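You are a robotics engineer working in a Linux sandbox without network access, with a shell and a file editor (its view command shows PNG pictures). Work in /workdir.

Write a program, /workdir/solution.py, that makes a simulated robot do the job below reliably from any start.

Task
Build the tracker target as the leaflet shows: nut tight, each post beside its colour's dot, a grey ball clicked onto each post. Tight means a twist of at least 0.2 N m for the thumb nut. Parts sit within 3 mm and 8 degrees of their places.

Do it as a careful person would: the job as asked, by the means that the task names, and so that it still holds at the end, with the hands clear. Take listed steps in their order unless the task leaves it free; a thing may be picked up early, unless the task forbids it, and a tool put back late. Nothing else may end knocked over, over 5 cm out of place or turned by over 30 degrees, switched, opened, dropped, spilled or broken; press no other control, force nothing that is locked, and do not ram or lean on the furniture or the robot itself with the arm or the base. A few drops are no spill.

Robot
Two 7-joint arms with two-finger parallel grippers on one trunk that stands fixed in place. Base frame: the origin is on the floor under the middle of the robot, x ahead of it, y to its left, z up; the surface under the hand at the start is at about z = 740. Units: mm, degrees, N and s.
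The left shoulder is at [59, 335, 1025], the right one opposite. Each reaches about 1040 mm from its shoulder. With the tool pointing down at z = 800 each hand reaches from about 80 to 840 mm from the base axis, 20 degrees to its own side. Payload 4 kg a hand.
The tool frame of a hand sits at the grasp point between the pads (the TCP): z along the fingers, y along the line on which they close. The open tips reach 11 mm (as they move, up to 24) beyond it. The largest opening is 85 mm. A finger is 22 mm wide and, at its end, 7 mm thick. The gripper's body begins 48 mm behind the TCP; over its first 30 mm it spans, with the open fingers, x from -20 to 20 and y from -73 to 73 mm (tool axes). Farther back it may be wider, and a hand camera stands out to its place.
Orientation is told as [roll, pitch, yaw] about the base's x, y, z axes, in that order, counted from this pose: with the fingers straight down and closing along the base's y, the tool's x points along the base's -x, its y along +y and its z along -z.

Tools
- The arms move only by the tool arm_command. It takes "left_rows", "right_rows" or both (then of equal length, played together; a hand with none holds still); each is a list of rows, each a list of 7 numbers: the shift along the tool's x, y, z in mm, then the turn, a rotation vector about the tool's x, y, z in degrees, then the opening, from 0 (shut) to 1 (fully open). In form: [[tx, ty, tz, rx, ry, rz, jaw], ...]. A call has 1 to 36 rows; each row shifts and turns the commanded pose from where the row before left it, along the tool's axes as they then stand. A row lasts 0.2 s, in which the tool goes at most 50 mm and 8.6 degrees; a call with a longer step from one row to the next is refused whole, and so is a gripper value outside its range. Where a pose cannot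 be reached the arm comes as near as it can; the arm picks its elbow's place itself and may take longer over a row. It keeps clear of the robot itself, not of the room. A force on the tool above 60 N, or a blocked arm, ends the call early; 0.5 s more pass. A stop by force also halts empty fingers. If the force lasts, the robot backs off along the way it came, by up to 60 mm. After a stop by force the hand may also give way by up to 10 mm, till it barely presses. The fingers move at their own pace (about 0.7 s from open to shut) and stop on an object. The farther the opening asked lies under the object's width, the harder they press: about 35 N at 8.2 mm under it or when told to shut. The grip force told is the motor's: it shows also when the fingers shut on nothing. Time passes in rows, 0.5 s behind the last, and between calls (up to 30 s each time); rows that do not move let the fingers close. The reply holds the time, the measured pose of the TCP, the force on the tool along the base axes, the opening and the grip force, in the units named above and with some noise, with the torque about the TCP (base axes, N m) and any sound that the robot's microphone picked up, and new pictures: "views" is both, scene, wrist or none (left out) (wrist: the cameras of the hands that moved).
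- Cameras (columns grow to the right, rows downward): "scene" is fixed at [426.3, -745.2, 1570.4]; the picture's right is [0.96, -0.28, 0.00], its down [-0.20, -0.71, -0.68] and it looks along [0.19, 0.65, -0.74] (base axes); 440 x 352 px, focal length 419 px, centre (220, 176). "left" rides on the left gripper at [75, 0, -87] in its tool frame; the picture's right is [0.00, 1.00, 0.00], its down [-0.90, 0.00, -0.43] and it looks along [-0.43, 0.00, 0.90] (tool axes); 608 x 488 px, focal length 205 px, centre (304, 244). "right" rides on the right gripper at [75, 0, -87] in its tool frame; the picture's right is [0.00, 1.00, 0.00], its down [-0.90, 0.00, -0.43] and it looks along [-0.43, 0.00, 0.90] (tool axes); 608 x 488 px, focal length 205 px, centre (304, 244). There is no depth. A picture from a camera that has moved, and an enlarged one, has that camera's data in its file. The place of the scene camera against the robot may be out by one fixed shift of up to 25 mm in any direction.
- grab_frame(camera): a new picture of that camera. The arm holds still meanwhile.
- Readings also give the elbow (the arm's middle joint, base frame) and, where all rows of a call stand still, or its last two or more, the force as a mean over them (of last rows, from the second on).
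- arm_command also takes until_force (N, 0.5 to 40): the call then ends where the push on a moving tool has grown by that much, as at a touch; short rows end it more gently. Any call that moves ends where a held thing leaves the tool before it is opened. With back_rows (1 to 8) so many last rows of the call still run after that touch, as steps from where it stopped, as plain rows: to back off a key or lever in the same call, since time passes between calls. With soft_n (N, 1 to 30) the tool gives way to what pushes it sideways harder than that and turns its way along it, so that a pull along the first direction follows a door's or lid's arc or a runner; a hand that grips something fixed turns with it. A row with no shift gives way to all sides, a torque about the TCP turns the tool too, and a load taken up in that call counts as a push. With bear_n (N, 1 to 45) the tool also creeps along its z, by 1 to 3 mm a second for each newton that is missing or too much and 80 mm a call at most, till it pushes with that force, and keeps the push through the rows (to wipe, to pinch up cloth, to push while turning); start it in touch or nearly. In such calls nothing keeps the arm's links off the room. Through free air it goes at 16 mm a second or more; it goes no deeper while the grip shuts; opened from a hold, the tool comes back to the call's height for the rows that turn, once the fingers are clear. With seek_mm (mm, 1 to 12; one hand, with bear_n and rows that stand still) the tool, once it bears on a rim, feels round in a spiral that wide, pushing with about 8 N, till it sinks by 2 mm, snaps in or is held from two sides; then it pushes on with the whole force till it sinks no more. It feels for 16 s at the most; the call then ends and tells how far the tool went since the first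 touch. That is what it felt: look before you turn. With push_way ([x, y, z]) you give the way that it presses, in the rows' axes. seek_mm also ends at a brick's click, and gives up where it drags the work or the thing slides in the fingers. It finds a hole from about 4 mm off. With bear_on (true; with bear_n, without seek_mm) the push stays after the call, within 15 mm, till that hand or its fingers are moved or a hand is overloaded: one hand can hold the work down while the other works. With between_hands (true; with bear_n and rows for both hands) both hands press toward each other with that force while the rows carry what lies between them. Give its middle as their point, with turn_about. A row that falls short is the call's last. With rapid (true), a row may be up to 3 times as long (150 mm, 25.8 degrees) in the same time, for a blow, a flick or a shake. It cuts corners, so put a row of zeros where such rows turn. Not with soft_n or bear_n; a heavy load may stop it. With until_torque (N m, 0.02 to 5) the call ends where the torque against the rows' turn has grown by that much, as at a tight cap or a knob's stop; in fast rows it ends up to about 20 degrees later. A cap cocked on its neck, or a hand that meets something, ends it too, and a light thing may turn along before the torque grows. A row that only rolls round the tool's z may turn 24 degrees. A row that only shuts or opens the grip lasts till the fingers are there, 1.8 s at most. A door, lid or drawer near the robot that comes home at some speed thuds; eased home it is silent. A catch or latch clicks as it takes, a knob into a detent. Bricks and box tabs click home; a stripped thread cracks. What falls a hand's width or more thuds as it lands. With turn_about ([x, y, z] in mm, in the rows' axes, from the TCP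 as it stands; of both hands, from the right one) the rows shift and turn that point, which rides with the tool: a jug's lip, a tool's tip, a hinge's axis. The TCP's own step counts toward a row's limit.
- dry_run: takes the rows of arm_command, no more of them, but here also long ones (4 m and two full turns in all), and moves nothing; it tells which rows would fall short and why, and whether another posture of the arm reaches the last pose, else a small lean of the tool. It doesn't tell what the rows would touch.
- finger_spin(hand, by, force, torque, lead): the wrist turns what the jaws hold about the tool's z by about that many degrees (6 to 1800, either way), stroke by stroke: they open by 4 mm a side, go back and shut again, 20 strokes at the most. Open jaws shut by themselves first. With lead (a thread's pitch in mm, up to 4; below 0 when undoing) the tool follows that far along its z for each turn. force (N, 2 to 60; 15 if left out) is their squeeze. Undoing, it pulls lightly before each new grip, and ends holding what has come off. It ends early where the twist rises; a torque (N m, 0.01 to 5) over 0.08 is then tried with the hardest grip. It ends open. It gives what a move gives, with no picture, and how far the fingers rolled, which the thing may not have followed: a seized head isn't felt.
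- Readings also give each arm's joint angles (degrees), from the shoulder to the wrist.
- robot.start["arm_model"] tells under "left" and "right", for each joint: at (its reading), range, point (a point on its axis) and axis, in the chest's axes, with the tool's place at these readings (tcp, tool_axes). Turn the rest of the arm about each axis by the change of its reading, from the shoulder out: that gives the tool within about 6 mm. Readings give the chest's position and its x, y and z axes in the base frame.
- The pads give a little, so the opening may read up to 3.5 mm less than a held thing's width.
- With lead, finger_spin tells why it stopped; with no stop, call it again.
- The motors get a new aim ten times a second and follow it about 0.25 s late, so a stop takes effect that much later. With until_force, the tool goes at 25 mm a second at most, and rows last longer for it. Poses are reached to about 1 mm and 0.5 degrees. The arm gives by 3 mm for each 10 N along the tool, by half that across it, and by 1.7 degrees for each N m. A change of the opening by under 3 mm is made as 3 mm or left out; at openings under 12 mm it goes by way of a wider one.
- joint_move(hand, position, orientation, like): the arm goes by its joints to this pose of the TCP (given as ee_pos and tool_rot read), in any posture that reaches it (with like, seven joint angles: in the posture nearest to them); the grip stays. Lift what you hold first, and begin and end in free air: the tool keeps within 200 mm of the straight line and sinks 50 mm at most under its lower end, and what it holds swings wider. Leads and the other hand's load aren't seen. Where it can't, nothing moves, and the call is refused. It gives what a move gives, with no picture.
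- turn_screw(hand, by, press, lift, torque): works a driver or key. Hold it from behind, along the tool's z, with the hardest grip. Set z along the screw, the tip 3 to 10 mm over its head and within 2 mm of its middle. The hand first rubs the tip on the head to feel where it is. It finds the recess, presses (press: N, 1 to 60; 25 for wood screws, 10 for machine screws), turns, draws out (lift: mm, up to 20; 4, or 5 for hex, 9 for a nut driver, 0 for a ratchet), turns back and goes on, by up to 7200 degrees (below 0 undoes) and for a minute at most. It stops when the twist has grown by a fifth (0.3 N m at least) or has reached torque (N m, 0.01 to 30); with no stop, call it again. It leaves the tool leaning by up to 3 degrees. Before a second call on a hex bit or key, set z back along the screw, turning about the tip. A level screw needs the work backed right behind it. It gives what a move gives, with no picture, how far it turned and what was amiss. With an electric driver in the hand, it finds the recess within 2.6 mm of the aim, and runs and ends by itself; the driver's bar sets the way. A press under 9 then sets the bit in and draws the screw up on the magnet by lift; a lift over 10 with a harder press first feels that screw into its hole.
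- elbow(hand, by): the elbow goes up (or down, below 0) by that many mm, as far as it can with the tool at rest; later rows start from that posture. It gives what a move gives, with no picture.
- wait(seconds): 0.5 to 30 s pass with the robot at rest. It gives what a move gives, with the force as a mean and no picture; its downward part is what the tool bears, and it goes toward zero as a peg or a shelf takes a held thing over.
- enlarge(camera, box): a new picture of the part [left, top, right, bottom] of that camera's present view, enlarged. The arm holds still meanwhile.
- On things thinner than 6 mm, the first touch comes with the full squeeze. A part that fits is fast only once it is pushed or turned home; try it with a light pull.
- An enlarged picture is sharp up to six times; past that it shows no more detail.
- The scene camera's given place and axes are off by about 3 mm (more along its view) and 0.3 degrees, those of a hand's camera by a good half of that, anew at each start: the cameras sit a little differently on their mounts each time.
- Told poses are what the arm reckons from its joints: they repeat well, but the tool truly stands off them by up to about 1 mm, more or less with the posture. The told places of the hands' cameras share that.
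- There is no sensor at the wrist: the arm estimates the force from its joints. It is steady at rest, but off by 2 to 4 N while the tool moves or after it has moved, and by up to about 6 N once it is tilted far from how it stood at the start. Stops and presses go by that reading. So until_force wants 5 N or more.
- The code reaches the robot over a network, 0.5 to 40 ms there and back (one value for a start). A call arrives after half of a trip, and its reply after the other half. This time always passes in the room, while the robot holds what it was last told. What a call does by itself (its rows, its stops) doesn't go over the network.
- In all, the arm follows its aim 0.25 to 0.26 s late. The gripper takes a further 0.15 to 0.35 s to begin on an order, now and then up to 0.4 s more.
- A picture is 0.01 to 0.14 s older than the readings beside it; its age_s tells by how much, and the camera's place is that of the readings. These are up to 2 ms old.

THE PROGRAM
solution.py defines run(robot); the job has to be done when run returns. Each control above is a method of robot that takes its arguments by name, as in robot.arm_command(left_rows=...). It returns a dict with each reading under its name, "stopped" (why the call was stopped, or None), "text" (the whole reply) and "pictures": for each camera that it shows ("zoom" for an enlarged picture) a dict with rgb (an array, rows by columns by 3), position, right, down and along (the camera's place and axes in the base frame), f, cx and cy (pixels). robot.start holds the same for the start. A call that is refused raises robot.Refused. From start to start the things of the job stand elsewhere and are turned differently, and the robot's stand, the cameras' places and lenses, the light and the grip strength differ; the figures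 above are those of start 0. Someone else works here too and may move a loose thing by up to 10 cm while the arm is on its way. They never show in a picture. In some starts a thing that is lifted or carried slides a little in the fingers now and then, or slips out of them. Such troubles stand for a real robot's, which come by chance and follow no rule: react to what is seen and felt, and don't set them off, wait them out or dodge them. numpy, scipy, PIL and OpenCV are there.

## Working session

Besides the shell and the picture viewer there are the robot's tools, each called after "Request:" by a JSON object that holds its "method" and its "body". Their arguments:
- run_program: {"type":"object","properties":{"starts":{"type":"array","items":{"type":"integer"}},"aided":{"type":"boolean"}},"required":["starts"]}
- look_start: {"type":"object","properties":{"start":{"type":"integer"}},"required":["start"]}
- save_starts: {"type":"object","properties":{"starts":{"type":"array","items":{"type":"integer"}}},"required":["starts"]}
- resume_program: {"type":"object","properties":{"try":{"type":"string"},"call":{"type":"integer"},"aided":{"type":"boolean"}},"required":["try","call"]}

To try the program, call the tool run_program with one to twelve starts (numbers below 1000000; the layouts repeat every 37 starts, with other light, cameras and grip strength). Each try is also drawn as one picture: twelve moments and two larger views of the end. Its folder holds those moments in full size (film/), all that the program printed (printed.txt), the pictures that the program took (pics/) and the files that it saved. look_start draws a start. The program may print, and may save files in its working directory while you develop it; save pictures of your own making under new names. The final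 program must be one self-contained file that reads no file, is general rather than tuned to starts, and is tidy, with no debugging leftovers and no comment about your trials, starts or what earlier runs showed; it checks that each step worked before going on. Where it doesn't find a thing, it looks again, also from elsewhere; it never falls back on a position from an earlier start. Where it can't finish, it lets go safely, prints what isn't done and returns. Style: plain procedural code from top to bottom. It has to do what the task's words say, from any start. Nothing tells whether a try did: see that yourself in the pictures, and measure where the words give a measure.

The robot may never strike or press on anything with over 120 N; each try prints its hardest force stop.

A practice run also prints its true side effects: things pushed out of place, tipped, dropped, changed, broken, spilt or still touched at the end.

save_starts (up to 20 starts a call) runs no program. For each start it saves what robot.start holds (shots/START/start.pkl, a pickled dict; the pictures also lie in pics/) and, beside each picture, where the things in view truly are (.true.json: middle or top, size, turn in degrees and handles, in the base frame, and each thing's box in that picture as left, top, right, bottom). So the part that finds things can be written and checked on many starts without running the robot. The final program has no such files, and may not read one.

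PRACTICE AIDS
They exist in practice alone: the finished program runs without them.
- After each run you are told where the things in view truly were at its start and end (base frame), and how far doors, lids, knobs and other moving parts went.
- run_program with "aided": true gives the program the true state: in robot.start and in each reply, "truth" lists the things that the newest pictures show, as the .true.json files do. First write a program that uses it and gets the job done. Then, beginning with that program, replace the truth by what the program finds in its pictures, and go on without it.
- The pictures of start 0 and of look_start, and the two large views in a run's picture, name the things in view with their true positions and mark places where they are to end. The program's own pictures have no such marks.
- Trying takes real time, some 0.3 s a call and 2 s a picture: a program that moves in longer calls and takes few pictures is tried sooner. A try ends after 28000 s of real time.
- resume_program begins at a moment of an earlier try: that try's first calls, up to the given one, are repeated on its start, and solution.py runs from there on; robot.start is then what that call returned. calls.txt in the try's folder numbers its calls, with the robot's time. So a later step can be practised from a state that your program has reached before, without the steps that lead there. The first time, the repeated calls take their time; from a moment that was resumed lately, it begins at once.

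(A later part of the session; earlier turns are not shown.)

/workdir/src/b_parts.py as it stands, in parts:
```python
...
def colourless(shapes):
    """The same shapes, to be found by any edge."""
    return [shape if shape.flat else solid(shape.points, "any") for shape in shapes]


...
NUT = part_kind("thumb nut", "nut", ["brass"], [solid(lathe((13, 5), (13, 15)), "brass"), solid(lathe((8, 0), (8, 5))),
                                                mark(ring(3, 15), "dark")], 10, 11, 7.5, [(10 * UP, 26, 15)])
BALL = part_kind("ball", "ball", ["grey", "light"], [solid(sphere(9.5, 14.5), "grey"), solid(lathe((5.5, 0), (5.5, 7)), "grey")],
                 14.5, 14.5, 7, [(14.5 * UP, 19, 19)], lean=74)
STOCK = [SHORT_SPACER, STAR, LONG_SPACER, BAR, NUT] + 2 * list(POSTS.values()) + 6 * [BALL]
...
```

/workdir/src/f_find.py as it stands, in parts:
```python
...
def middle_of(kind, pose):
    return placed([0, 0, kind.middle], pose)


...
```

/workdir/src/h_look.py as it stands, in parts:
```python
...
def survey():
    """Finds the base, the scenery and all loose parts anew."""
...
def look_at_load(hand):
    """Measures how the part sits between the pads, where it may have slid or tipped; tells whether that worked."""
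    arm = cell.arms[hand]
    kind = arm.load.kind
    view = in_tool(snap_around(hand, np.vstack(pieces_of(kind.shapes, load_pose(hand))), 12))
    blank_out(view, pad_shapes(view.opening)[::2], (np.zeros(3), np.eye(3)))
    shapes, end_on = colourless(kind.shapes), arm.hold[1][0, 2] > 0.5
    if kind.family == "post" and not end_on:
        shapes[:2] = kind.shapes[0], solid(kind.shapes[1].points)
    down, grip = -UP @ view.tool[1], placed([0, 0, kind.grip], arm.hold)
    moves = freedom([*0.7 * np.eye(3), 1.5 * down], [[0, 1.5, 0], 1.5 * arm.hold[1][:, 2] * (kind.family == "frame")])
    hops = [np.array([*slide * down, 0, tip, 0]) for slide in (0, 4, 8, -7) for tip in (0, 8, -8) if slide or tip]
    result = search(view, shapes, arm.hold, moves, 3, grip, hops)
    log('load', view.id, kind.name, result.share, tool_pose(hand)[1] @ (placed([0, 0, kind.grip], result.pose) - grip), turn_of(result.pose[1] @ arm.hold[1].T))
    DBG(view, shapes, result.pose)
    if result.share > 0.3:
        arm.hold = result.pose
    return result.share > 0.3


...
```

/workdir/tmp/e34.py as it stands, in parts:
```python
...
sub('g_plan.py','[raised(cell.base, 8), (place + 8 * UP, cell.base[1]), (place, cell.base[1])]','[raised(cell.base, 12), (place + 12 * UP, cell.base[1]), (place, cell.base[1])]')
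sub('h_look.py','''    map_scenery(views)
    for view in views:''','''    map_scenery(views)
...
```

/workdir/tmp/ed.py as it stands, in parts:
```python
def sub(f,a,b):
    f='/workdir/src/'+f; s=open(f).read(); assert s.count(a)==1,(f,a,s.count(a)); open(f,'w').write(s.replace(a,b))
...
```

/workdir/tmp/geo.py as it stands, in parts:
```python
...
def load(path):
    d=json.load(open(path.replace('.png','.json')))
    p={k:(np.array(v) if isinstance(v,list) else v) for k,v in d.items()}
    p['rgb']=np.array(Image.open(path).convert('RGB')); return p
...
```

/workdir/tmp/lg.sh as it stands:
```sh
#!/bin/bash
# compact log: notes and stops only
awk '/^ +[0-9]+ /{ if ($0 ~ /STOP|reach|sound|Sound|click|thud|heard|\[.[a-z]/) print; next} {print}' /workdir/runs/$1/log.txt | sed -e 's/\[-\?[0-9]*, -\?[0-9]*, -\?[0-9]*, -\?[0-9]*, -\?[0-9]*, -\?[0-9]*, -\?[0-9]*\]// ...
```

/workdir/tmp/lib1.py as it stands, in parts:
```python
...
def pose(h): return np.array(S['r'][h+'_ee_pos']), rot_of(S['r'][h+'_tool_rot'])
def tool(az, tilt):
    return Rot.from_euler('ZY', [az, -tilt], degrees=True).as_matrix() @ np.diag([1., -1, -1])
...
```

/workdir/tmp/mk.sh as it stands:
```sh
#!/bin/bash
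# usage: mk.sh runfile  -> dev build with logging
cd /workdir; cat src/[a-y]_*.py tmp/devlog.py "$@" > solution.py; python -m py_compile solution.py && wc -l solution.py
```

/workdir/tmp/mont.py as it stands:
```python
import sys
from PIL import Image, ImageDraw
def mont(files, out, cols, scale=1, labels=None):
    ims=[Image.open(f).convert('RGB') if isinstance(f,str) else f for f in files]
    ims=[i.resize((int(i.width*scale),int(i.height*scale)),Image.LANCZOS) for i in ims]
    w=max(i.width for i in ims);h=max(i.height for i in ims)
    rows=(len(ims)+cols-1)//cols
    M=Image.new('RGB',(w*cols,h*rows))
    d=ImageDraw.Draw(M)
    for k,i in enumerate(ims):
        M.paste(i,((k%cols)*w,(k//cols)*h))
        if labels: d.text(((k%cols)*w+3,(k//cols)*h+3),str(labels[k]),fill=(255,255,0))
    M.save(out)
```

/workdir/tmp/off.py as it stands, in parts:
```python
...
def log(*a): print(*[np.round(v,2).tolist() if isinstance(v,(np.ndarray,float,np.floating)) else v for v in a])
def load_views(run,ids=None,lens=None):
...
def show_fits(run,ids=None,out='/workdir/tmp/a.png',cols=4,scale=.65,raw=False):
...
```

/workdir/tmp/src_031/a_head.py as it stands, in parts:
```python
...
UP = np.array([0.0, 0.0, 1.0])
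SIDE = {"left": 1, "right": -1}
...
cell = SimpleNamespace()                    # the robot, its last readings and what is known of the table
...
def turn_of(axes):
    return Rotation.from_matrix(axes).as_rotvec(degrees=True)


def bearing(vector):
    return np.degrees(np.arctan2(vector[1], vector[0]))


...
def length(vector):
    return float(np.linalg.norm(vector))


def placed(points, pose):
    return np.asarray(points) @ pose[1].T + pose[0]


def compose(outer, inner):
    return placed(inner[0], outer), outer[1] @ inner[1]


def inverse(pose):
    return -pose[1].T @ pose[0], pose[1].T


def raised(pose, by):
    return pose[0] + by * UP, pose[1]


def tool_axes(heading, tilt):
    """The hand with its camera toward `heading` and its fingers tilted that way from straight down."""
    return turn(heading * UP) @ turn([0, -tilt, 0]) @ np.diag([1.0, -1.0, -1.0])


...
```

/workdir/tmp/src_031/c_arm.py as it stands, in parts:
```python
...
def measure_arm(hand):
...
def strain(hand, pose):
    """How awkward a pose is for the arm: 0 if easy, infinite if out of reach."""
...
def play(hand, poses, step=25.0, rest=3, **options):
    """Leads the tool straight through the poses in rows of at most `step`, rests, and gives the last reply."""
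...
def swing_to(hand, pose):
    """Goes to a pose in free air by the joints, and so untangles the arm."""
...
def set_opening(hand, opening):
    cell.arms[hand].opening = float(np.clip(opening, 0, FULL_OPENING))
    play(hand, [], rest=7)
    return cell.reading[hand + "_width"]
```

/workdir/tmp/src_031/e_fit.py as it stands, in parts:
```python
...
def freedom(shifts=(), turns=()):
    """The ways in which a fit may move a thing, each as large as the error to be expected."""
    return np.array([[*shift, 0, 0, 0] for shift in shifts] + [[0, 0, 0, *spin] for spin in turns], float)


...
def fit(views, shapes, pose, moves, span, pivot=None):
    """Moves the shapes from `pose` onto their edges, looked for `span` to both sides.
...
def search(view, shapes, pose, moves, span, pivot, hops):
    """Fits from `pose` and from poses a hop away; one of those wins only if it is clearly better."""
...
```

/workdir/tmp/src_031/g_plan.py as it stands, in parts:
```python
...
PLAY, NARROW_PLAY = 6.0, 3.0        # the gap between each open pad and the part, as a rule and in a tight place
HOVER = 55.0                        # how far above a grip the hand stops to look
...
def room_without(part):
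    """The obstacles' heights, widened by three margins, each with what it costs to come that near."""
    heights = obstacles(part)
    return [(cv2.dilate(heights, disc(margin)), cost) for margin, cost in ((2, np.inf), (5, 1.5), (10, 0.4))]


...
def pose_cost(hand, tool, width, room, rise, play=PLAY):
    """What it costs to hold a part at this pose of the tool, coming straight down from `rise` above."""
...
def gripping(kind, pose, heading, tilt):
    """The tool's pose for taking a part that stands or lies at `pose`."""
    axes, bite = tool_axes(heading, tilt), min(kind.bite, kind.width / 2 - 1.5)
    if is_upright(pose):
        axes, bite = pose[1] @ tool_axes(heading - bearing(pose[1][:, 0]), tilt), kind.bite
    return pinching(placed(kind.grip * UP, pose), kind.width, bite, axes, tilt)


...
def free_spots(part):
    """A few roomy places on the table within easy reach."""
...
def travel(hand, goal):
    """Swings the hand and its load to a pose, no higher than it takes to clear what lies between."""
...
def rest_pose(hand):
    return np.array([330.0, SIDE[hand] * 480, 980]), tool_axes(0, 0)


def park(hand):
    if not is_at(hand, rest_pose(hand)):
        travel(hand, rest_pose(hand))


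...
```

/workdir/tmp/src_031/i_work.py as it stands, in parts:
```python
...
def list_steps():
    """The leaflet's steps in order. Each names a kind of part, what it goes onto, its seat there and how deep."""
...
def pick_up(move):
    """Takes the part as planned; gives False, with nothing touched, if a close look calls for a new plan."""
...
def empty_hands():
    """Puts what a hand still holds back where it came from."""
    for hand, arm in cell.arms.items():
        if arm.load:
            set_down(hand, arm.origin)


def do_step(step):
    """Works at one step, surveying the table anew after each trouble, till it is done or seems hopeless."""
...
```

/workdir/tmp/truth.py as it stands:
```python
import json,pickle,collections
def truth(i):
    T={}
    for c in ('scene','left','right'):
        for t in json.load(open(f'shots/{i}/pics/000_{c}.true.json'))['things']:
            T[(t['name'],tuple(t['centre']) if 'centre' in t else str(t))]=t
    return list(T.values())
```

Request:
{"method": "run_program", "body": {"starts": [26,27,28,29,30,31]}}

```text
start 26: the program ran to its end; ended at 1624 s after 686 calls; force stops 0; side effects: none; picture: runs/032_start26/film.png
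truly, at the start (base frame, mm): short spacer middle [600.0, 72.0, 750.0], turned 75.0 degrees; four-armed star middle [853.0, 238.0, 748.0], turned 118.0 degrees; long spacer middle [624.0, 15.0, 755.0], turned 30.0 degrees; two-armed bar middle [829.0, -82.0, 748.0], turned -61.0 degrees; long post middle [687.0, 255.0, 784.0], turned -90.0 degrees; medium post middle [633.0, 205.0, 774.0], turned -90.0 degrees; short post middle [606.0, 119.0, 760.0], turned -168.0 degrees; medium post middle [687.0, 205.0, 774.0], turned -90.0 degrees; long post middle [687.0, 155.0, 784.0], turned -90.0 degrees; short post middle [591.0, 218.0, 760.0], turned 104.0 degrees; thumb nut middle [753.0, -206.0, 747.0], turned 16.0 degrees; marker ball middle [438.0, -207.0, 752.0], turned -37.0 degrees; marker ball middle [593.0, -341.0, 752.0], turned -129.0 degrees; marker ball middle [469.0, -344.0, 752.0], turned -60.0 degrees; marker ball middle [526.0, -202.0, 752.0], turned -47.0 degrees; marker ball middle [652.0, -362.0, 760.0], turned -37.0 degrees
truly, at the end (base frame, mm): short spacer middle [675.0, -95.0, 766.0], turned 44.0 degrees; four-armed star middle [677.0, -93.0, 784.0], turned -90.0 degrees; long spacer middle [675.0, -94.0, 807.0], turned 22.0 degrees; two-armed bar middle [678.0, -94.0, 830.0], turned -90.0 degrees; long post middle [709.0, -169.0, 820.0], turned -136.0 degrees; medium post middle [721.0, -40.0, 810.0], turned -106.0 degrees; short post middle [639.0, -17.0, 800.0], turned 179.0 degrees; medium post middle [632.0, -145.0, 810.0], turned -76.0 degrees; long post middle [733.0, -100.0, 866.0], turned -106.0 degrees; short post middle [624.0, -87.0, 846.0], turned 90.0 degrees; thumb nut middle [675.0, -95.0, 845.0], turned -159.0 degrees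; marker ball middle [624.0, -87.0, 873.0], turned -20.0 degrees; marker ball middle [632.0, -145.0, 847.0], turned -115.0 degrees; marker ball middle [721.0, -40.0, 847.0], turned 30.0 degrees; marker ball middle [709.0, -169.0, 867.0], turned -48.0 degrees; marker ball middle [639.0, -17.0, 827.0], turned 20.0 degrees
star on the stem: the star is no longer between the fingers
star on the stem: the star is no longer between the fingers
ball on the green post on the star: the ball is no longer between the fingers
The tracker target is built.

start 27: the program ran to its end; ended at 1088 s after 478 calls; force stops 0; side effects: none; picture: runs/032_start27/film.png
truly, at the start (base frame, mm): short spacer middle [693.0, -174.0, 750.0], turned -47.0 degrees; four-armed star middle [808.0, 180.0, 748.0], turned -111.0 degrees; long spacer middle [513.0, 6.0, 755.0], turned -29.0 degrees; two-armed bar middle [442.0, -93.0, 748.0], turned 22.0 degrees; long post middle [587.0, 205.0, 784.0], turned -90.0 degrees; medium post middle [533.0, 155.0, 774.0], turned -90.0 degrees; short post middle [447.0, 70.0, 760.0], turned -19.0 degrees; medium post middle [587.0, 155.0, 774.0], turned -90.0 degrees; long post middle [587.0, 105.0, 784.0], turned -90.0 degrees; short post middle [450.0, 263.0, 760.0], turned -100.0 degrees; thumb nut middle [568.0, -291.0, 747.0], turned -175.0 degrees; marker ball middle [617.0, -320.0, 752.0], turned -95.0 degrees; marker ball middle [533.0, -445.0, 760.0], turned -90.0 degrees; marker ball middle [533.0, -495.0, 760.0], turned -90.0 degrees; marker ball middle [653.0, -417.0, 752.0], turned -141.0 degrees; marker ball middle [587.0, -445.0, 760.0], turned -90.0 degrees
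truly, at the end (base frame, mm): short spacer middle [575.0, -145.0, 766.0], turned -68.0 degrees; four-armed star middle [577.0, -143.0, 784.0], turned -96.0 degrees; long spacer middle [575.0, -145.0, 807.0], turned -50.0 degrees; two-armed bar middle [578.0, -145.0, 830.0], turned -96.0 degrees; long post middle [632.0, -156.0, 866.0], turned -111.0 degrees; medium post middle [627.0, -95.0, 810.0], turned -111.0 degrees; short post middle [547.0, -63.0, 800.0], turned -40.0 degrees; medium post middle [527.0, -191.0, 810.0], turned -96.0 degrees; long post middle [601.0, -222.0, 820.0], turned -126.0 degrees; short post middle [525.0, -132.0, 846.0], turned -136.0 degrees; thumb nut middle [575.0, -145.0, 845.0], turned 146.0 degrees; marker ball middle [632.0, -156.0, 913.0], turned -72.0 degrees; marker ball middle [527.0, -191.0, 847.0], turned -66.0 degrees; marker ball middle [525.0, -132.0, 873.0], turned -52.0 degrees; marker ball middle [602.0, -222.0, 867.0], turned -117.0 degrees; marker ball middle [547.0, -63.0, 827.0], turned -51.0 degrees
The tracker target is built.

start 28: the program ran to its end; ended at 1413 s after 610 calls; force stops 0; side effects: none; picture: runs/032_start28/film.png
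truly, at the start (base frame, mm): short spacer middle [524.0, 39.0, 750.0], turned 39.0 degrees; four-armed star middle [708.0, 96.0, 748.0], turned -5.0 degrees; long spacer middle [454.0, -204.0, 755.0], turned -31.0 degrees; two-armed bar middle [729.0, -237.0, 748.0], turned -148.0 degrees; long post middle [587.0, 255.0, 784.0], turned -90.0 degrees; medium post middle [533.0, 205.0, 774.0], turned -90.0 degrees; short post middle [541.0, 85.0, 760.0], turned 54.0 degrees; medium post middle [587.0, 205.0, 774.0], turned -90.0 degrees; long post middle [587.0, 155.0, 784.0], turned -90.0 degrees; short post middle [651.0, 297.0, 760.0], turned 154.0 degrees; thumb nut middle [564.0, -198.0, 747.0], turned -135.0 degrees; marker ball middle [506.0, -245.0, 752.0], turned 83.0 degrees; marker ball middle [428.0, -414.0, 752.0], turned 42.0 degrees; marker ball middle [523.0, -493.0, 752.0], turned 138.0 degrees; marker ball middle [597.0, -247.0, 752.0], turned 134.0 degrees; marker ball middle [717.0, -341.0, 752.0], turned 145.0 degrees
truly, at the end (base frame, mm): short spacer middle [575.0, -95.0, 766.0], turned 24.0 degrees; four-armed star middle [577.0, -93.0, 784.0], turned -91.0 degrees; long spacer middle [575.0, -95.0, 807.0], turned -23.0 degrees; two-armed bar middle [578.0, -95.0, 830.0], turned -91.0 degrees; long post middle [632.0, -101.0, 866.0], turned -107.0 degrees; medium post middle [622.0, -41.0, 810.0], turned -106.0 degrees; short post middle [523.0, -87.0, 846.0], turned 37.0 degrees; medium post middle [532.0, -145.0, 810.0], turned -91.0 degrees; long post middle [608.0, -170.0, 820.0], turned -121.0 degrees; thumb nut middle [575.0, -95.0, 845.0], turned -140.0 degrees; marker ball middle [608.0, -170.0, 867.0], turned 88.0 degrees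; marker ball middle [632.0, -101.0, 913.0], turned 103.0 degrees; marker ball middle [523.0, -87.0, 873.0], turned -118.0 degrees; marker ball middle [622.0, -41.0, 847.0], turned 163.0 degrees; marker ball middle [540.0, -17.0, 827.0], turned 173.0 degrees; marker ball middle [532.0, -145.0, 847.0], turned 35.0 degrees
bar on the stem: the bar is no longer between the fingers
ball on the red post on the bar: the ball has left its place
The tracker target is built.

start 29: the program ran to its end; ended at 1591 s after 712 calls; force stops 0; side effects: none; picture: runs/032_start29/film.png
truly, at the start (base frame, mm): short spacer middle [783.0, 487.0, 750.0], turned 136.0 degrees; four-armed star middle [843.0, 299.0, 748.0], turned 121.0 degrees; long spacer middle [473.0, -234.0, 755.0], turned 116.0 degrees; two-armed bar middle [759.0, -165.0, 748.0], turned 8.0 degrees; long post middle [637.0, 405.0, 784.0], turned -90.0 degrees; medium post middle [583.0, 355.0, 774.0], turned -90.0 degrees; short post middle [574.0, 178.0, 760.0], turned -142.0 degrees; medium post middle [637.0, 355.0, 774.0], turned -90.0 degrees; long post middle [637.0, 305.0, 784.0], turned -90.0 degrees; short post middle [553.0, 411.0, 760.0], turned -79.0 degrees; thumb nut middle [586.0, -120.0, 747.0], turned -57.0 degrees; marker ball middle [452.0, -182.0, 752.0], turned 112.0 degrees; marker ball middle [598.0, -236.0, 760.0], turned 119.0 degrees; marker ball middle [564.0, -313.0, 760.0], turned 28.0 degrees; marker ball middle [658.0, -193.0, 760.0], turned -177.0 degrees; marker ball middle [695.0, -151.0, 752.0], turned 32.0 degrees
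truly, at the end (base frame, mm): four-armed star middle [626.0, 57.0, 784.0], turned -93.0 degrees; long spacer middle [624.0, 56.0, 807.0], turned 144.0 degrees; two-armed bar middle [628.0, 56.0, 830.0], turned -93.0 degrees; long post middle [655.0, -21.0, 820.0], turned -123.0 degrees; medium post middle [674.0, 108.0, 810.0], turned -108.0 degrees; short post middle [593.0, 136.0, 800.0], turned -146.0 degrees; medium post middle [579.0, 7.0, 810.0], turned -169.0 degrees; long post middle [682.0, 47.0, 866.0], turned -108.0 degrees; short post middle [573.0, 66.0, 846.0], turned -113.0 degrees; thumb nut middle [625.0, 56.0, 845.0], turned -92.0 degrees; marker ball middle [655.0, -21.0, 867.0], turned 125.0 degrees; marker ball middle [674.0, 108.0, 847.0], turned 147.0 degrees; marker ball middle [579.0, 7.0, 847.0], turned 54.0 degrees; marker ball middle [593.0, 136.0, 827.0], turned -150.0 degrees; marker ball middle [573.0, 66.0, 873.0], turned 104.0 degrees; marker ball middle [682.0, 47.0, 913.0], turned 71.0 degrees
bar on the stem: the fingers closed to 0.0 mm instead of on the bar
ball on the blue post on the star: the ball doesn't go onto its seat
The tracker target is built.

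start 30: the program ran to its end; ended at 1253 s after 555 calls; force stops 0; side effects: none; picture: runs/032_start30/film.png
truly, at the start (base frame, mm): short spacer middle [449.0, 32.0, 750.0], turned 157.0 degrees; four-armed star middle [706.0, 335.0, 748.0], turned -83.0 degrees; long spacer middle [531.0, -169.0, 755.0], turned 139.0 degrees; two-armed bar middle [770.0, -287.0, 748.0], turned 78.0 degrees; long post middle [587.0, 305.0, 784.0], turned -90.0 degrees; medium post middle [533.0, 255.0, 774.0], turned -90.0 degrees; short post middle [590.0, 98.0, 760.0], turned -62.0 degrees; medium post middle [587.0, 255.0, 774.0], turned -90.0 degrees; long post middle [587.0, 205.0, 784.0], turned -90.0 degrees; short post middle [387.0, 295.0, 760.0], turned 123.0 degrees; thumb nut middle [457.0, -57.0, 747.0], turned 41.0 degrees; marker ball middle [609.0, -173.0, 752.0], turned 45.0 degrees; marker ball middle [542.0, -343.0, 760.0], turned -100.0 degrees; marker ball middle [407.0, -367.0, 752.0], turned 64.0 degrees; marker ball middle [582.0, -302.0, 760.0], turned -82.0 degrees; marker ball middle [587.0, -345.0, 760.0], turned -90.0 degrees
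truly, at the end (base frame, mm): short spacer middle [576.0, -45.0, 766.0], turned 157.0 degrees; four-armed star middle [577.0, -43.0, 784.0], turned -91.0 degrees; long spacer middle [576.0, -45.0, 807.0], turned 157.0 degrees; two-armed bar middle [579.0, -45.0, 830.0], turned -91.0 degrees; long post middle [633.0, -51.0, 866.0], turned -121.0 degrees; medium post middle [622.0, 9.0, 810.0], turned -106.0 degrees; short post middle [540.0, 34.0, 800.0], turned -62.0 degrees; medium post middle [532.0, -95.0, 810.0], turned -91.0 degrees; long post middle [609.0, -120.0, 820.0], turned -127.0 degrees; short post middle [524.0, -37.0, 846.0], turned 77.0 degrees; thumb nut middle [575.0, -45.0, 845.0], turned 0.0 degrees; marker ball middle [540.0, 34.0, 827.0], turned 44.0 degrees; marker ball middle [633.0, -51.0, 913.0], turned -126.0 degrees; marker ball middle [609.0, -120.0, 867.0], turned -67.0 degrees; marker ball middle [622.0, 9.0, 847.0], turned 0.0 degrees; marker ball middle [532.0, -95.0, 847.0], turned -2.0 degrees
ball on the blue post on the star: the ball is no longer between the fingers
The tracker target is built.

start 31: the program ran to its end; ended at 1276 s after 542 calls; force stops 0; side effects: none; picture: runs/032_start31/film.png
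truly, at the start (base frame, mm): short spacer middle [742.0, 7.0, 750.0], turned -109.0 degrees; four-armed star middle [704.0, 159.0, 748.0], turned -135.0 degrees; long spacer middle [542.0, -544.0, 755.0], turned -75.0 degrees; two-armed bar middle [705.0, -276.0, 748.0], turned -138.0 degrees; long post middle [587.0, 255.0, 784.0], turned -90.0 degrees; medium post middle [533.0, 205.0, 774.0], turned -90.0 degrees; short post middle [499.0, 167.0, 760.0], turned 38.0 degrees; medium post middle [587.0, 205.0, 774.0], turned -90.0 degrees; long post middle [587.0, 155.0, 784.0], turned -90.0 degrees; short post middle [451.0, 291.0, 760.0], turned 3.0 degrees; thumb nut middle [535.0, -202.0, 747.0], turned 44.0 degrees; marker ball middle [500.0, -329.0, 752.0], turned 173.0 degrees; marker ball middle [435.0, -369.0, 752.0], turned -112.0 degrees; marker ball middle [514.0, -483.0, 752.0], turned -53.0 degrees; marker ball middle [558.0, -398.0, 760.0], turned 20.0 degrees; marker ball middle [600.0, -397.0, 760.0], turned -82.0 degrees
truly, at the end (base frame, mm): short spacer middle [575.0, -95.0, 766.0], turned -108.0 degrees; four-armed star middle [577.0, -93.0, 784.0], turned -90.0 degrees; two-armed bar middle [578.0, -95.0, 830.0], turned -90.0 degrees; long post middle [609.0, -169.0, 820.0], turned -120.0 degrees; medium post middle [533.0, -146.0, 810.0], turned -128.0 degrees; short post middle [524.0, -88.0, 846.0], turned -8.0 degrees; medium post middle [622.0, -40.0, 810.0], turned -75.0 degrees; long post middle [633.0, -100.0, 866.0], turned -119.0 degrees; short post middle [539.0, -17.0, 800.0], turned -25.0 degrees; thumb nut middle [575.0, -95.0, 845.0], turned -5.0 degrees; marker ball middle [524.0, -88.0, 873.0], turned -160.0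 degrees; marker ball middle [609.0, -169.0, 867.0], turned -96.0 degrees; marker ball middle [633.0, -100.0, 913.0], turned -68.0 degrees; marker ball middle [533.0, -146.0, 847.0], turned 34.0 degrees; marker ball middle [539.0, -17.0, 827.0], turned -51.0 degrees; marker ball middle [622.0, -40.0, 847.0], turned -30.0 degrees
long spacer on the stem: the long spacer is no longer between the fingers
The tracker target is built.
```

```bash
cd /workdir; cp solution.py tmp/sol_032.py; cp -r src tmp/src_032; tmp/lg.sh 032_start29 170 | grep -n "PLAN\|TROUBLE\|RETRY" | cut -c1-150 | sed -n 1,60p; tmp/lg.sh 032_start29 190 | awk '/PLAN bar/{c++} c==1' | head -12
```

```text
2:PLAN short spacer on the stem seat left 1.9 0 35 [784.03 487.48 740] [624.97 54.3 756]
11:RETRY
19:RETRY
27:RETRY
37:PLAN star on the stem stopover left 3.21 8.35 20 [844.82 301.18 740] [430 0 740]
42:PLAN star on the stem seat right 0.48 97.5 5 [430 0 740] [624.97 54.3 776]
53:PLAN long spacer on the stem seat right 0.01 15 5 [472.36 -235.12 740] [624.97 54.3 792]
64:PLAN bar on the stem stopover right 3.47 30.32 30 [757.82 -168.97 740] [460 -20 740]
67:TROUBLE the fingers closed to 0 mm instead of on the bar
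72:PLAN bar on the stem stopover left 3.54 -50.31 30 [768.83 -107.29 740] [480 -80 740]
77:PLAN bar on the stem seat right 0.34 67.5 5 [480 -80 740] [624.97 54.3 822]
88:PLAN thumb nut tight seat left 0.24 -45 0 [584.65 -121.38 740] [624.97 54.3 838]
117:PLAN red post on the star seat left 0 -15 5 [573.36 177.39 740] [593.04 134.15 780]
128:PLAN blue post on the star seat left 0.15 45 0 [637.56 355.01 744] [579.78 6.19 780]
139:PLAN blue post on the star seat left 0 0 5 [583.3 354.96 744] [674.26 106.77 780]
150:PLAN green post on the star seat left 0 0 5 [637.02 403.58 744] [655.41 -21.84 780]
161:PLAN red post on the bar seat left 0.01 0 5 [553.04 410.95 740] [573.92 64.2 826]
172:PLAN green post on the bar seat left 0 0 5 [638.07 305.27 744] [682.33 45.75 826]
183:PLAN ball on the red post on the star seat right 0.02 15 10 [656.84 -193.83 748] [593.04 134.15 815]
195:PLAN ball on the blue post on the star seat right 0.24 -45 0 [704.23 -192.83 740] [579.78 6.19 835]
204:RETRY
212:RETRY
220:RETRY
228:RETRY
236:RETRY
244:RETRY
245:TROUBLE the ball doesn't go onto its seat
255:PLAN ball on the blue post on the star seat right 0 0 5 [562.54 -313.96 748] [579.78 6.19 835]
267:PLAN ball on the blue post on the star seat left 0.23 -45 20 [596.89 -236.56 748] [674.26 106.77 835]
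279:PLAN ball on the green post on the star seat right 0 15 5 [450.77 -183.77 740] [655.4 -21.85 855]
291:PLAN ball on the red post on the bar seat right 0.17 -30 0 [693.99 -151.83 740] [573.92 64.2 861]
303:PLAN ball on the green post on the bar seat right 0.1 15 15 [707.53 -190.88 740] [682.33 45.74 901]
PLAN bar on the stem stopover right 3.47 30.32 30 [757.82 -168.97 740] [460 -20 740]
close 167 bar [759.31 -168.52 740] [1.48 0.45 0] True [0.89]
  170 arm_c r 319.6 [754.9 -171.2 770.8] 30.6 30.1 F [0.8 -0.4 0.8] w 0 34.3   ['STOP:stopped in row 1 (right hand): the held thing left the tool; the commanded pose is now the measured one'
TROUBLE the fingers closed to 0 mm instead of on the bar
base 0.87
   search 0.94 410.69 410.78 
measure 215 0.94 410.69 [-0.78 -0.02 0] [0 0 0.43]
target [0 0 0] [0 0 0.43]
```

```bash
cd /workdir; tmp/lg.sh 032_start29 190 | sed -n '2,36p' | grep -v search;  tmp/lg.sh 032_start29 190 | sed -n '195,256p' | grep -v search; grep -n "^  170 " runs/032_start29/log.txt | cut -c1-420; python - <<'E'
exec(open('/workdir/tmp/off.py').read())
import re
L=open('/workdir/runs/032_start29/log.txt').read()
ids=[int(x) for x in re.findall(r'^(?:load|measure|close) (\d+)',L,re.M)]
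print(ids[:10], [i for i in ids if 440<i<500])
E
```

```text
PLAN short spacer on the stem seat left 1.9 0 35 [784.03 487.48 740] [624.97 54.3 756]
close 51 short spacer [783.96 486.9 740] [-0.07 -0.58 0] True [0.73 0.69]
load 61 short spacer 0.61 [0.08 -0.28 1] [-0 0 0]
measure 62 0.94 47.97 [0.24 -0.04 0] [0 0 0]
over [0.01 0.03 95.85]
  70 arm_c l 122 [617.2 58.6 861.1] -30.1 35.2 F [1.6 -0.3 -2.1] w 21.8 41.9  u12 ["STOP:touch"]
down [0.19 -0.54 77.72]
RETRY
load 73 short spacer 0.62 [-0.31 0.4 -0.09] [0 0.22 0]
measure 74 0.94 49.97 [0.47 -0.1 0] [0 0 -0.01]
over [-0.19 -0.42 96.03]
  79 arm_c l 133.7 [617.6 58.5 861.3] -30.1 35 F [0.9 0.4 -1] w 21.8 41.9  u12 ["STOP:touch"]
down [0.02 -0.14 77.79]
RETRY
load 82 short spacer 0.64 [0.32 -0.24 0.23] [0 -0.09 0]
measure 83 0.94 48.95 [0.41 -0.09 0] [0 0 -0]
over [1.18 -0.98 95.92]
  86 arm_c l 143.3 [618.1 58.9 860.9] -30.1 35.2 F [0.2 -0.9 -3.4] w 21.8 41.8  u12 ["STOP:touch"]
down [0.99 0.02 77.65]
RETRY
load 89 short spacer 0.63 [0.19 0.17 -0.19] [-0 0.13 -0]
measure 90 0.94 50.98 [0.22 0.11 0] [0 0 -0.01]
over [-1.14 1.02 96.09]
  96 arm_c l 160.2 [616.2 59.4 784.1] -30.6 35.4 F [2.6 -0.6 0.1] w 21.8 41.9  u12 ["STOP:touch"]
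down [-0.48 0.3 0.7]
measure 100 0.54 77.55 [-0.88 0.22 0] [0 0 0]
PLAN ball on the blue post on the star seat right 0.24 -45 0 [704.23 -192.83 740] [579.78 6.19 835]
close 476 ball [704.29 -191.66 740] [0.06 1.17 0] True [0.9 0.9]
load 484 ball 0.54 [0.46 0.07 -1.36] [-0 -0.08 0]
measure 485 0.89 65.19 [-0.37 0.72 0] [-0.15 -0.09 0]
over [0.31 0.27 8.64]
  489 arm_c r 1163.9 [580.1 7 874.1] 26.6 0.4 F [-0.4 -1.8 1.3] w 17.9 41.8  u7 ["STOP:touch"]
down [0.86 -0.05 5.54]
RETRY
load 492 ball 0.53 [0.01 0.3 0.01] [-0 -0.3 -0]
measure 493 0.89 64.62 [-0.55 0.81 0] [-0.17 -0.09 0]
over [0.25 0.27 8.55]
  498 arm_c r 1174.5 [580 7.9 874.1] 26.6 0.4 F [-3 -0.6 2.6] w 17.9 41.7  u7 ["STOP:touch"]
down [0.85 1.07 5.55]
RETRY
load 501 ball 0.54 [0.28 -0.15 0.28] [0 0.03 0]
measure 502 0.9 65.65 [-0.4 0.62 0] [-0.15 -0.1 0]
over [1.1 0.83 8.73]
  506 arm_c r 1184.1 [580.4 8 874.1] 26.8 0.7 F [-0.3 -1.8 2.8] w 17.9 41.9  u7 ["STOP:touch"]
down [1.55 1.3 5.83]
RETRY
load 509 ball 0.55 [-0.01 0.32 0.06] [-0 -0.47 -0]
measure 510 0.89 64.98 [-0.38 0.95 0] [-0.12 -0.09 -0]
over [-0.94 -0.53 9.3]
  516 arm_c r 1195.8 [578.5 6.8 874.1] 26.8 1.3 F [-3.7 0.8 -0.5] w 17.9 41.9  u7 ["STOP:touch"]
down [-0.04 -0.03 5.9]
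RETRY
load 519 ball 0.53 [0.01 -0.04 0.11] [0 -0.3 -0]
measure 520 0.89 65.17 [-0.28 0.87 0] [-0.05 -0.11 0]
over [-0.17 1.18 8.61]
  526 arm_c r 1207.5 [578.7 7.6 874.2] 26.8 1.2 F [-2.4 0.6 0.6] w 17.9 42  u7 ["STOP:touch"]
down [-0.17 1.08 6.11]
RETRY
load 529 ball 0.54 [0.01 -0.36 0.04] [-0 -0.28 0]
measure 530 0.88 64.06 [-0.33 0.71 0] [-0.27 -0.12 -0]
over [0.17 -1.02 8.35]
  533 arm_c r 1215.9 [579.1 6.4 873.9] 26.8 1.2 F [-1.3 -0.7 2.3] w 17.9 41.8  u7 ["STOP:touch"]
down [0.37 -0.82 5.85]
RETRY
TROUBLE the ball doesn't go onto its seat
load 536 ball 0.52 [-0.52 0.45 0.13] [0 0.35 0]
  539 arm_c r 1228.9 [704.5 -191.9 773.2] -45.2 1.1 F [-3 -1.6 2.3] w 17.9 41.7  u5 ["STOP:touch"]
base 0.78
measure 584 0.93 313.71 [-1.29 0.35 0] [0 0 -0]
target [0 0 0] [0 0 -0]
measure 586 0.88 161.89 [-1.5 0.83 0] [0 0 -0.05]
PLAN ball on the blue post on the star seat right 0 0 5 [562.54 -313.96 748] [579.78 6.19 835]
close 589 ball [563.14 -313.49 748] [0.6 0.47 0] True [0.93 0.93]
179:  170 arm_c r 319.6 [754.9, -171.2, 770.8] 30.6 30.1 F [0.8, -0.4, 0.8] w 0.0 34.3 [-1, 57, -18, 79, 7, 17, 19]  ['STOP:stopped in row 1 (right hand): the held thing left the tool; the commanded pose is now the measured one']
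[51, 61, 62, 73, 74, 82, 83, 89, 90, 100] [447, 453, 463, 464, 473, 476, 484, 485, 492, 493]
```

```bash
cd /workdir; python - <<'E'
exec(open('/workdir/tmp/off.py').read())
show_fits('032_start29',[61,62,89,90,476,484,485,519,536,589],cols=4,scale=.72)
E
sed -n '174,180p' runs/032_start29/log.txt | cut -c1-200
```

```text
PLAN bar on the stem stopover right 3.47 30.32 30.0 [757.82, -168.97, 740.0] [460.0, -20.0, 740.0]
  165 arm_c r 314.2 [753.7, -171.4, 826.0] 30.6 30.1 F [-1.0, -1.3, 0.4] w 42.1 0.0 [-2, 52, -19, 78, 7, 22, 18]  
close 167 bar [759.31, -168.52, 740.0] [1.48, 0.45, 0.0] True [0.89]
  168 arm_c r 315.7 [754.9, -171.1, 800.8] 30.6 30.1 F [-0.1, -2.3, 0.1] w 42.1 0.1 [-2, 54, -18, 79, 7, 20, 18]  
  169 arm_c r 318.0 [755.3, -171.4, 771.2] 30.6 30.1 F [0.9, -2.0, 3.1] w 42.1 0.0 [-1, 57, -18, 79, 7, 17, 19] {'until_force': 8} 
  170 arm_c r 319.6 [754.9, -171.2, 770.8] 30.6 30.1 F [0.8, -0.4, 0.8] w 0.0 34.3 [-1, 57, -18, 79, 7, 17, 19]  ['STOP:stopped in row 1 (right hand): the held thing left the tool; the commanded pose 
  171 arm_c r 322.1 [755.0, -171.3, 770.8] 30.6 30.1 F [1.0, 0.2, 0.2] w 42.1 0.0 [-1, 57, -18, 79, 7, 17, 19]  
```

View /workdir/tmp/a.png

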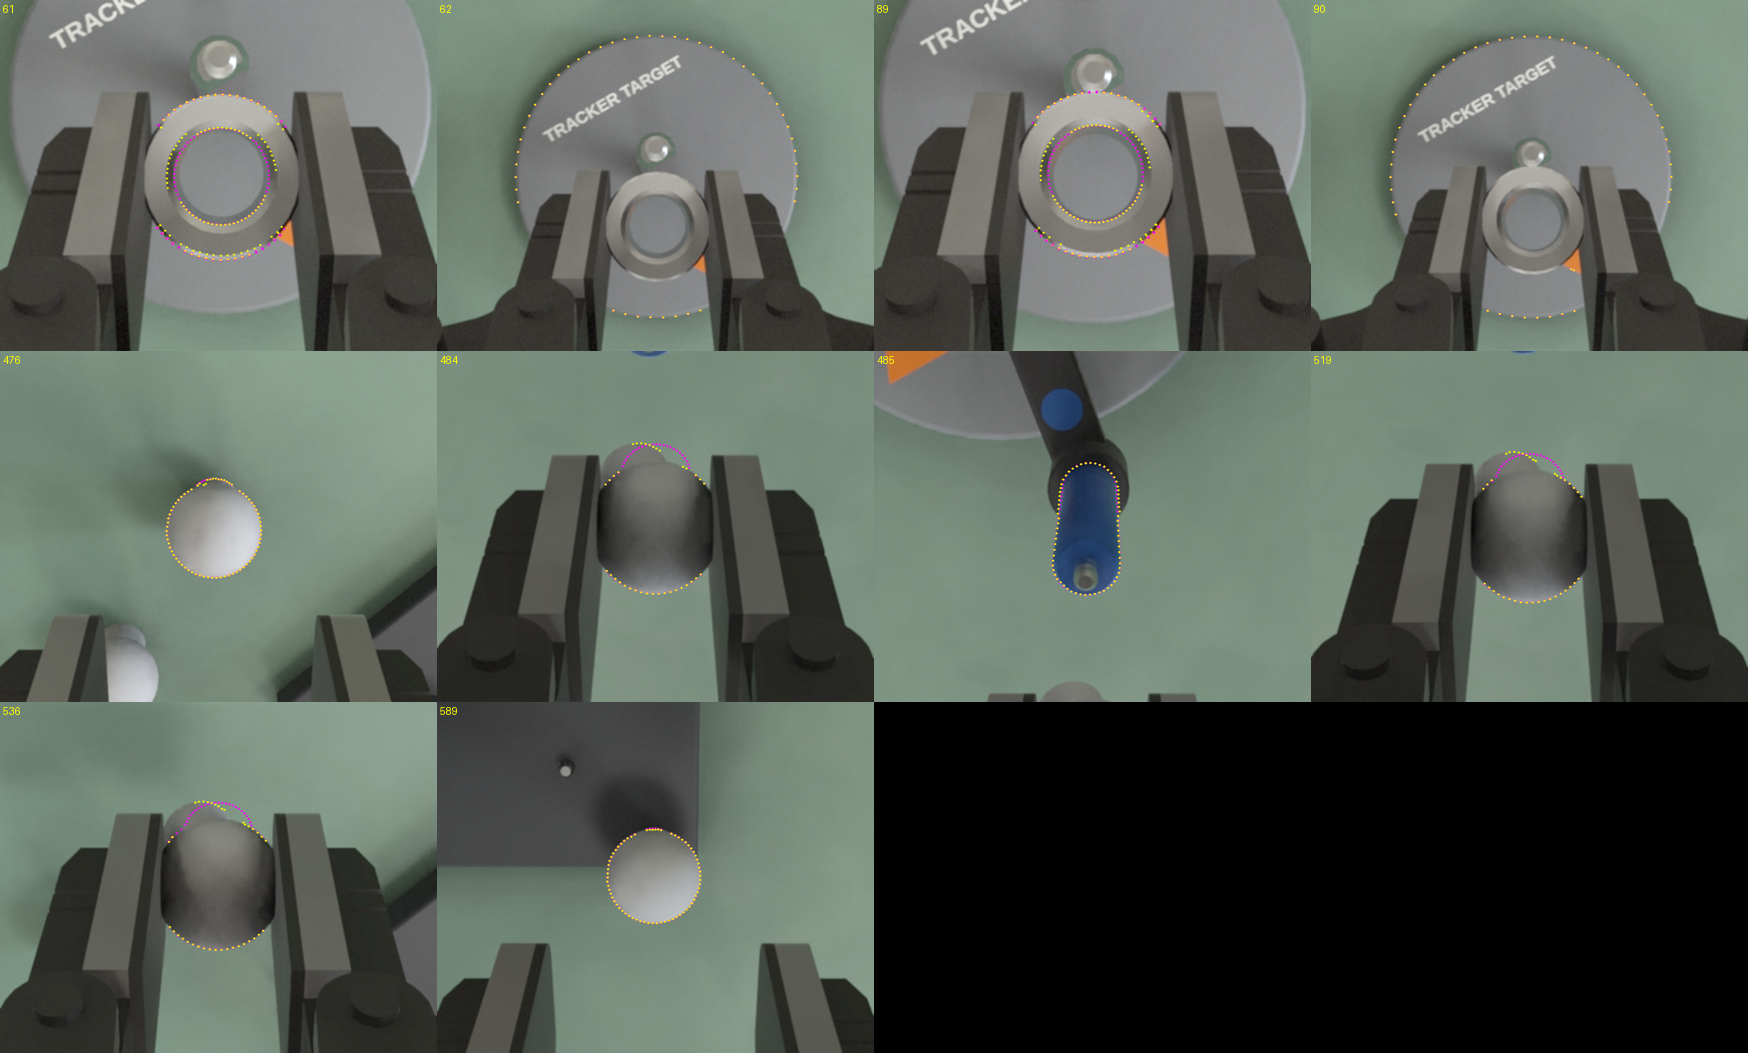

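```bash
cd /workdir; cat > tmp/t1.py <<'E'
exec(open('/workdir/tmp/off.py').read())
import re
_log=log; log=lambda *a:None
for run in sys.argv[1:]:
    L=open(f'/workdir/runs/{run}/log.txt').read(); ids=[int(x) for x in re.findall(r'^load (\d+) ball',L,re.M)]
    F={f['id']:f for f in pickle.load(open(f'/workdir/runs/{run}/fits.pkl','rb'))}; out=[]
    for v in load_views(run,ids):
        f=F[v.id]; v.eye,v.axes=f['eye'],f['axes']; v.hidden=np.unpackbits(f['hidden']).reshape(v.hidden.shape); hold=f['pose']
        down,grip=-UP@v.tool[1],placed([0,0,BALL.grip],hold); shapes=colourless(BALL.shapes)
        m0=freedom([*0.7*np.eye(3),1.5*down],[[0,1.5,0]]); a=fit([v],shapes,hold,m0,3,grip)
        moves=freedom([*0.7*np.eye(3),1.5*down],[[0,1.5,0],[1.5,0,0]])
        hops=[np.array([*slide*down,0,tip,0]) for slide in (0,4,8,-7) for tip in (0,8,-8) if slide or tip]+[np.array([0,0,0,r,0,0.]) for r in (12,-12)]
        b=search(v,shapes,hold,moves,3,grip,hops); t=turn_of(b.pose[1]@hold[1].T)
        out.append(f'{a.share:.2f}>{b.share:.2f} {t[0]:.1f}/{t[1]:.1f} y{(b.pose[0]-a.pose[0])[1]:.1f}')
    _log(run,' | '.join(out))
E
python tmp/t1.py 032_start26 032_start27 032_start28 032_start29 032_start30 032_start31 025_start38 025_start40 025_start41 025_start48
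```

```text
032_start26 0.94>0.94 -0.3/-0.1 y0.0 | 0.94>0.94 -0.2/-0.0 y0.0 | 0.83>0.84 0.2/-0.3 y-0.0 | 0.95>0.95 0.0/0.0 y-0.0 | 0.94>0.94 -0.0/-0.1 y0.0 | 0.71>0.94 15.7/-0.1 y1.7 | 0.93>0.93 0.1/-0.1 y-0.0 | 0.86>0.86 0.0/-0.2 y-0.0
032_start27 0.94>0.94 -0.0/-0.1 y0.0 | 0.95>0.95 -0.4/-0.1 y0.1 | 0.86>0.86 -0.5/-0.3 y0.1 | 0.94>0.94 -0.3/-0.1 y0.0 | 0.93>0.94 1.6/-0.0 y-0.3 | 0.85>0.85 0.5/-0.1 y-0.1
032_start28 0.95>0.95 0.4/-0.1 y-0.1 | 0.95>0.95 0.3/-0.1 y-0.0 | 0.92>0.91 0.2/-0.3 y-0.0 | 0.71>0.94 3.9/0.2 y-1.0 | 0.95>0.95 0.5/-0.6 y-0.0 | 0.96>0.96 1.1/-0.2 y-0.0 | 0.93>0.94 1.3/0.1 y-0.1 | 0.87>0.87 0.4/-0.1 y-0.1
032_start29 0.94>0.94 -0.2/0.1 y0.0 | 0.54>0.94 14.0/1.3 y-3.6 | 0.52>0.94 13.9/1.4 y-3.5 | 0.54>0.94 13.8/1.5 y-3.5 | 0.56>0.94 13.8/1.8 y-3.5 | 0.53>0.94 13.7/2.0 y-3.5 | 0.54>0.94 13.7/2.3 y-3.5 | 0.53>0.93 13.5/1.8 y-3.4 | 0.95>0.95 -0.2/0.1 y0.0 | 0.89>0.89 -0.1/0.1 y0.0 | 0.94>0.94 -0.4/0.1 y0.1 | 0.95>0.95 -0.4/-0.1 y0.1 | 0.86>0.87 0.7/0.6 y-0.2
032_start30 0.94>0.94 0.2/0.1 y-0.0 | 0.94>0.94 -0.1/0.0 y0.0 | 0.92>0.92 0.0/0.2 y-0.0 | 0.94>0.94 -0.5/0.1 y0.1 | 0.95>0.95 0.1/0.2 y-0.0 | 0.93>0.93 0.0/-0.1 y-0.0 | 0.87>0.87 -0.2/0.1 y0.0
032_start31 0.94>0.94 -0.4/0.2 y0.1 | 0.94>0.94 -0.2/0.2 y0.0 | 0.84>0.84 -0.5/0.3 y0.1 | 0.95>0.94 -0.3/0.1 y0.0 | 0.94>0.94 0.1/0.1 y-0.0 | 0.91>0.91 0.1/-0.0 y-0.0
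025_start38 0.94>0.94 0.2/0.0 y-0.0 | 0.94>0.94 0.0/-0.0 y-0.0 | 0.92>0.92 -0.0/-0.3 y0.0 | 0.94>0.94 -0.4/0.1 y0.1 | 0.95>0.95 -0.3/-0.0 y0.1 | 0.91>0.91 0.0/-0.0 y-0.0
025_start40 0.94>0.94 -0.3/-0.0 y0.0 | 0.94>0.94 -0.4/0.0 y0.0 | 0.85>0.85 0.0/-0.2 y-0.0 | 0.94>0.94 -0.4/0.0 y0.1 | 0.95>0.95 -0.3/0.0 y0.0
025_start41 0.94>0.94 0.1/-0.1 y-0.0 | 0.94>0.94 0.2/0.0 y-0.0 | 0.82>0.82 0.6/-0.1 y-0.1 | 0.95>0.95 -0.3/0.0 y0.0 | 0.95>0.95 0.0/0.2 y-0.0 | 0.82>0.82 -0.0/-0.0 y0.0
025_start48 0.95>0.95 0.3/-0.0 y-0.0 | 0.87>0.87 0.2/-0.1 y-0.0 | 0.84>0.84 0.5/-0.1 y-0.1 | 0.94>0.94 0.2/-0.1 y-0.0 | 0.94>0.94 -0.0/0.0 y0.0 | 0.93>0.94 0.4/-0.1 y-0.1
```

```bash
cd /workdir; cat > tmp/e1.py <<'E'
import sys; sys.path.insert(0,'tmp')
from ed import *
sub('h_look.py','''    moves = freedom([*0.7 * np.eye(3), 1.5 * down], [[0, 1.5, 0], 1.5 * arm.hold[1][:, 2] * (kind.family == "frame")])
    hops = [np.array([*slide * down, 0, tip, 0]) for slide in (0, 4, 8, -7) for tip in (0, 8, -8) if slide or tip]
''','''    hinges = np.eye(3) if kind is BALL else np.eye(3)[1:2]
    moves = freedom([*0.7 * np.eye(3), 1.5 * down], [*1.5 * hinges, 1.5 * arm.hold[1][:, 2] * (kind.family == "frame")])
    hops = [np.r_[slide * down, tip * hinge] for slide, tip, hinge in product((0, 4, 8, -7), (0, 9, -9), hinges)]
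''')
E
python tmp/e1.py; python - <<'E'
s=open('/workdir/tmp/t1.py').read()
a=s.index("        moves=freedom"); b=s.index("        b=search")
s=s[:a]+"        moves=freedom([*0.7*np.eye(3),1.5*down],1.5*np.eye(3)); hops=[np.r_[slide * down, tip * hinge] for slide, tip, hinge in product((0, 4, 8, -7), (0, 9, -9), np.eye(3))]\n"+s[b:]
s=s.replace("{t[0]:.1f}/{t[1]:.1f} y{(b.pose[0]-a.pose[0])[1]:.1f}","{np.degrees(np.arccos(min(1,b.pose[1][:,2]@a.pose[1][:,2]))):.1f} d{length(b.pose[0]-a.pose[0]):.1f}")
open('/workdir/tmp/t1.py','w').write(s)
E
python tmp/t1.py 032_start26 032_start27 032_start28 032_start29 032_start30 032_start31 025_start38 025_start40
```

```text
032_start26 0.94>0.94 0.3 d0.0 | 0.94>0.94 0.2 d0.1 | 0.83>0.84 0.2 d0.0 | 0.95>0.95 0.0 d0.0 | 0.94>0.94 0.0 d0.0 | 0.71>0.95 8.0 d2.2 | 0.93>0.93 0.0 d0.0 | 0.86>0.86 0.1 d0.0
032_start27 0.94>0.94 0.0 d0.0 | 0.95>0.95 0.4 d0.1 | 0.86>0.86 0.5 d0.1 | 0.94>0.94 0.3 d0.0 | 0.93>0.94 1.6 d0.5 | 0.85>0.85 0.5 d0.1
032_start28 0.95>0.95 0.4 d0.1 | 0.95>0.95 0.3 d0.0 | 0.92>0.92 0.2 d0.0 | 0.71>0.94 3.9 d1.1 | 0.95>0.95 0.5 d0.1 | 0.96>0.96 0.8 d0.2 | 0.93>0.94 1.3 d0.3 | 0.87>0.87 0.4 d0.1
032_start29 0.94>0.94 0.2 d0.0 | 0.54>0.94 14.1 d3.6 | 0.52>0.94 13.4 d3.7 | 0.54>0.94 13.6 d3.6 | 0.56>0.94 13.9 d3.5 | 0.53>0.94 13.3 d3.7 | 0.54>0.92 13.9 d3.6 | 0.53>0.72 8.0 d4.0 | 0.95>0.95 0.2 d0.0 | 0.89>0.89 0.0 d0.0 | 0.94>0.94 0.4 d0.1 | 0.95>0.95 0.4 d0.1 | 0.86>0.87 0.7 d0.2
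032_start30 0.94>0.94 0.1 d0.0 | 0.94>0.94 0.1 d0.0 | 0.92>0.92 0.0 d0.0 | 0.94>0.94 0.5 d0.1 | 0.95>0.95 0.1 d0.0 | 0.93>0.93 0.1 d0.0 | 0.87>0.87 0.2 d0.0
032_start31 0.94>0.94 0.4 d0.1 | 0.94>0.94 0.2 d0.0 | 0.84>0.84 0.5 d0.1 | 0.95>0.94 0.3 d0.0 | 0.94>0.94 0.1 d0.0 | 0.91>0.91 0.1 d0.0
025_start38 0.94>0.94 0.2 d0.0 | 0.94>0.94 0.0 d0.0 | 0.92>0.92 0.0 d0.0 | 0.94>0.94 0.4 d0.1 | 0.95>0.95 0.3 d0.1 | 0.91>0.91 0.0 d0.0
025_start40 0.94>0.94 0.3 d0.0 | 0.94>0.94 0.4 d0.1 | 0.85>0.85 0.1 d0.0 | 0.94>0.94 0.4 d0.1 | 0.95>0.95 0.3 d0.0
```

```bash
cd /workdir; cat > tmp/drop4.py <<'E'

def begin(robot):
    cell.robot, cell.reading = robot, robot.start
    cell.arms = {hand: measure_arm(hand) for hand in SIDE}
    cell.parts = [SimpleNamespace(kind=kind, pose=None, built=False) for kind in STOCK]
    cell.base, cell.floor, cell.surveys, cell.stale = None, None, 0, True
    for hand in SIDE: swing_to(hand, rest_pose(hand))
    survey()
def flip(kind, tip):
    part = [p for p in cell.parts if p.kind is kind][0]
    hand = 'left' if part.pose[0][1] > 0 else 'right'; arm = cell.arms[hand]; room = room_without(part)
    c, h, t = min((pose_cost(hand, gripping(kind, part.pose, h, t), kind.width, room, HOVER) + abs(t - 60) / 10, h, t) for t in range(30, 65, 5) for h in range(-180, 180, 15))
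    pick_up(SimpleNamespace(hand=hand, part=part, grip=compose(inverse(part.pose), gripping(kind, part.pose, h, t)), width=kind.width, play=PLAY))
    c, i = min((strain(hand, (s + 20 * UP, tool_axes(bearing(s - arm.shoulder), t - tip))), i) for i, s in enumerate(free_spots(part)))
    spot = free_spots(part)[i]; axes = tool_axes(bearing(spot - arm.shoulder), t - tip)
    log('FLIP', t, c, spot)
    travel(hand, (spot + 36 * UP - axes @ middle_of(kind, arm.hold), axes))
    arm.load = None; set_opening(hand, 60); play(hand, [raised(arm.aim, 60)]); cell.stale = True
def run(robot):
    begin(robot)
    steps = list_steps()
    for s in steps[:4]: do_step(s)
    for _ in range(3):
        try: flip(NUT, 125); break
        except Trouble as t:
            log('FAILED', t); empty_hands(); survey()
    do_step(steps[4])
    for hand in SIDE: park(hand)
E
tmp/mk.sh tmp/drop4.py
```

```text
1624 solution.py
```

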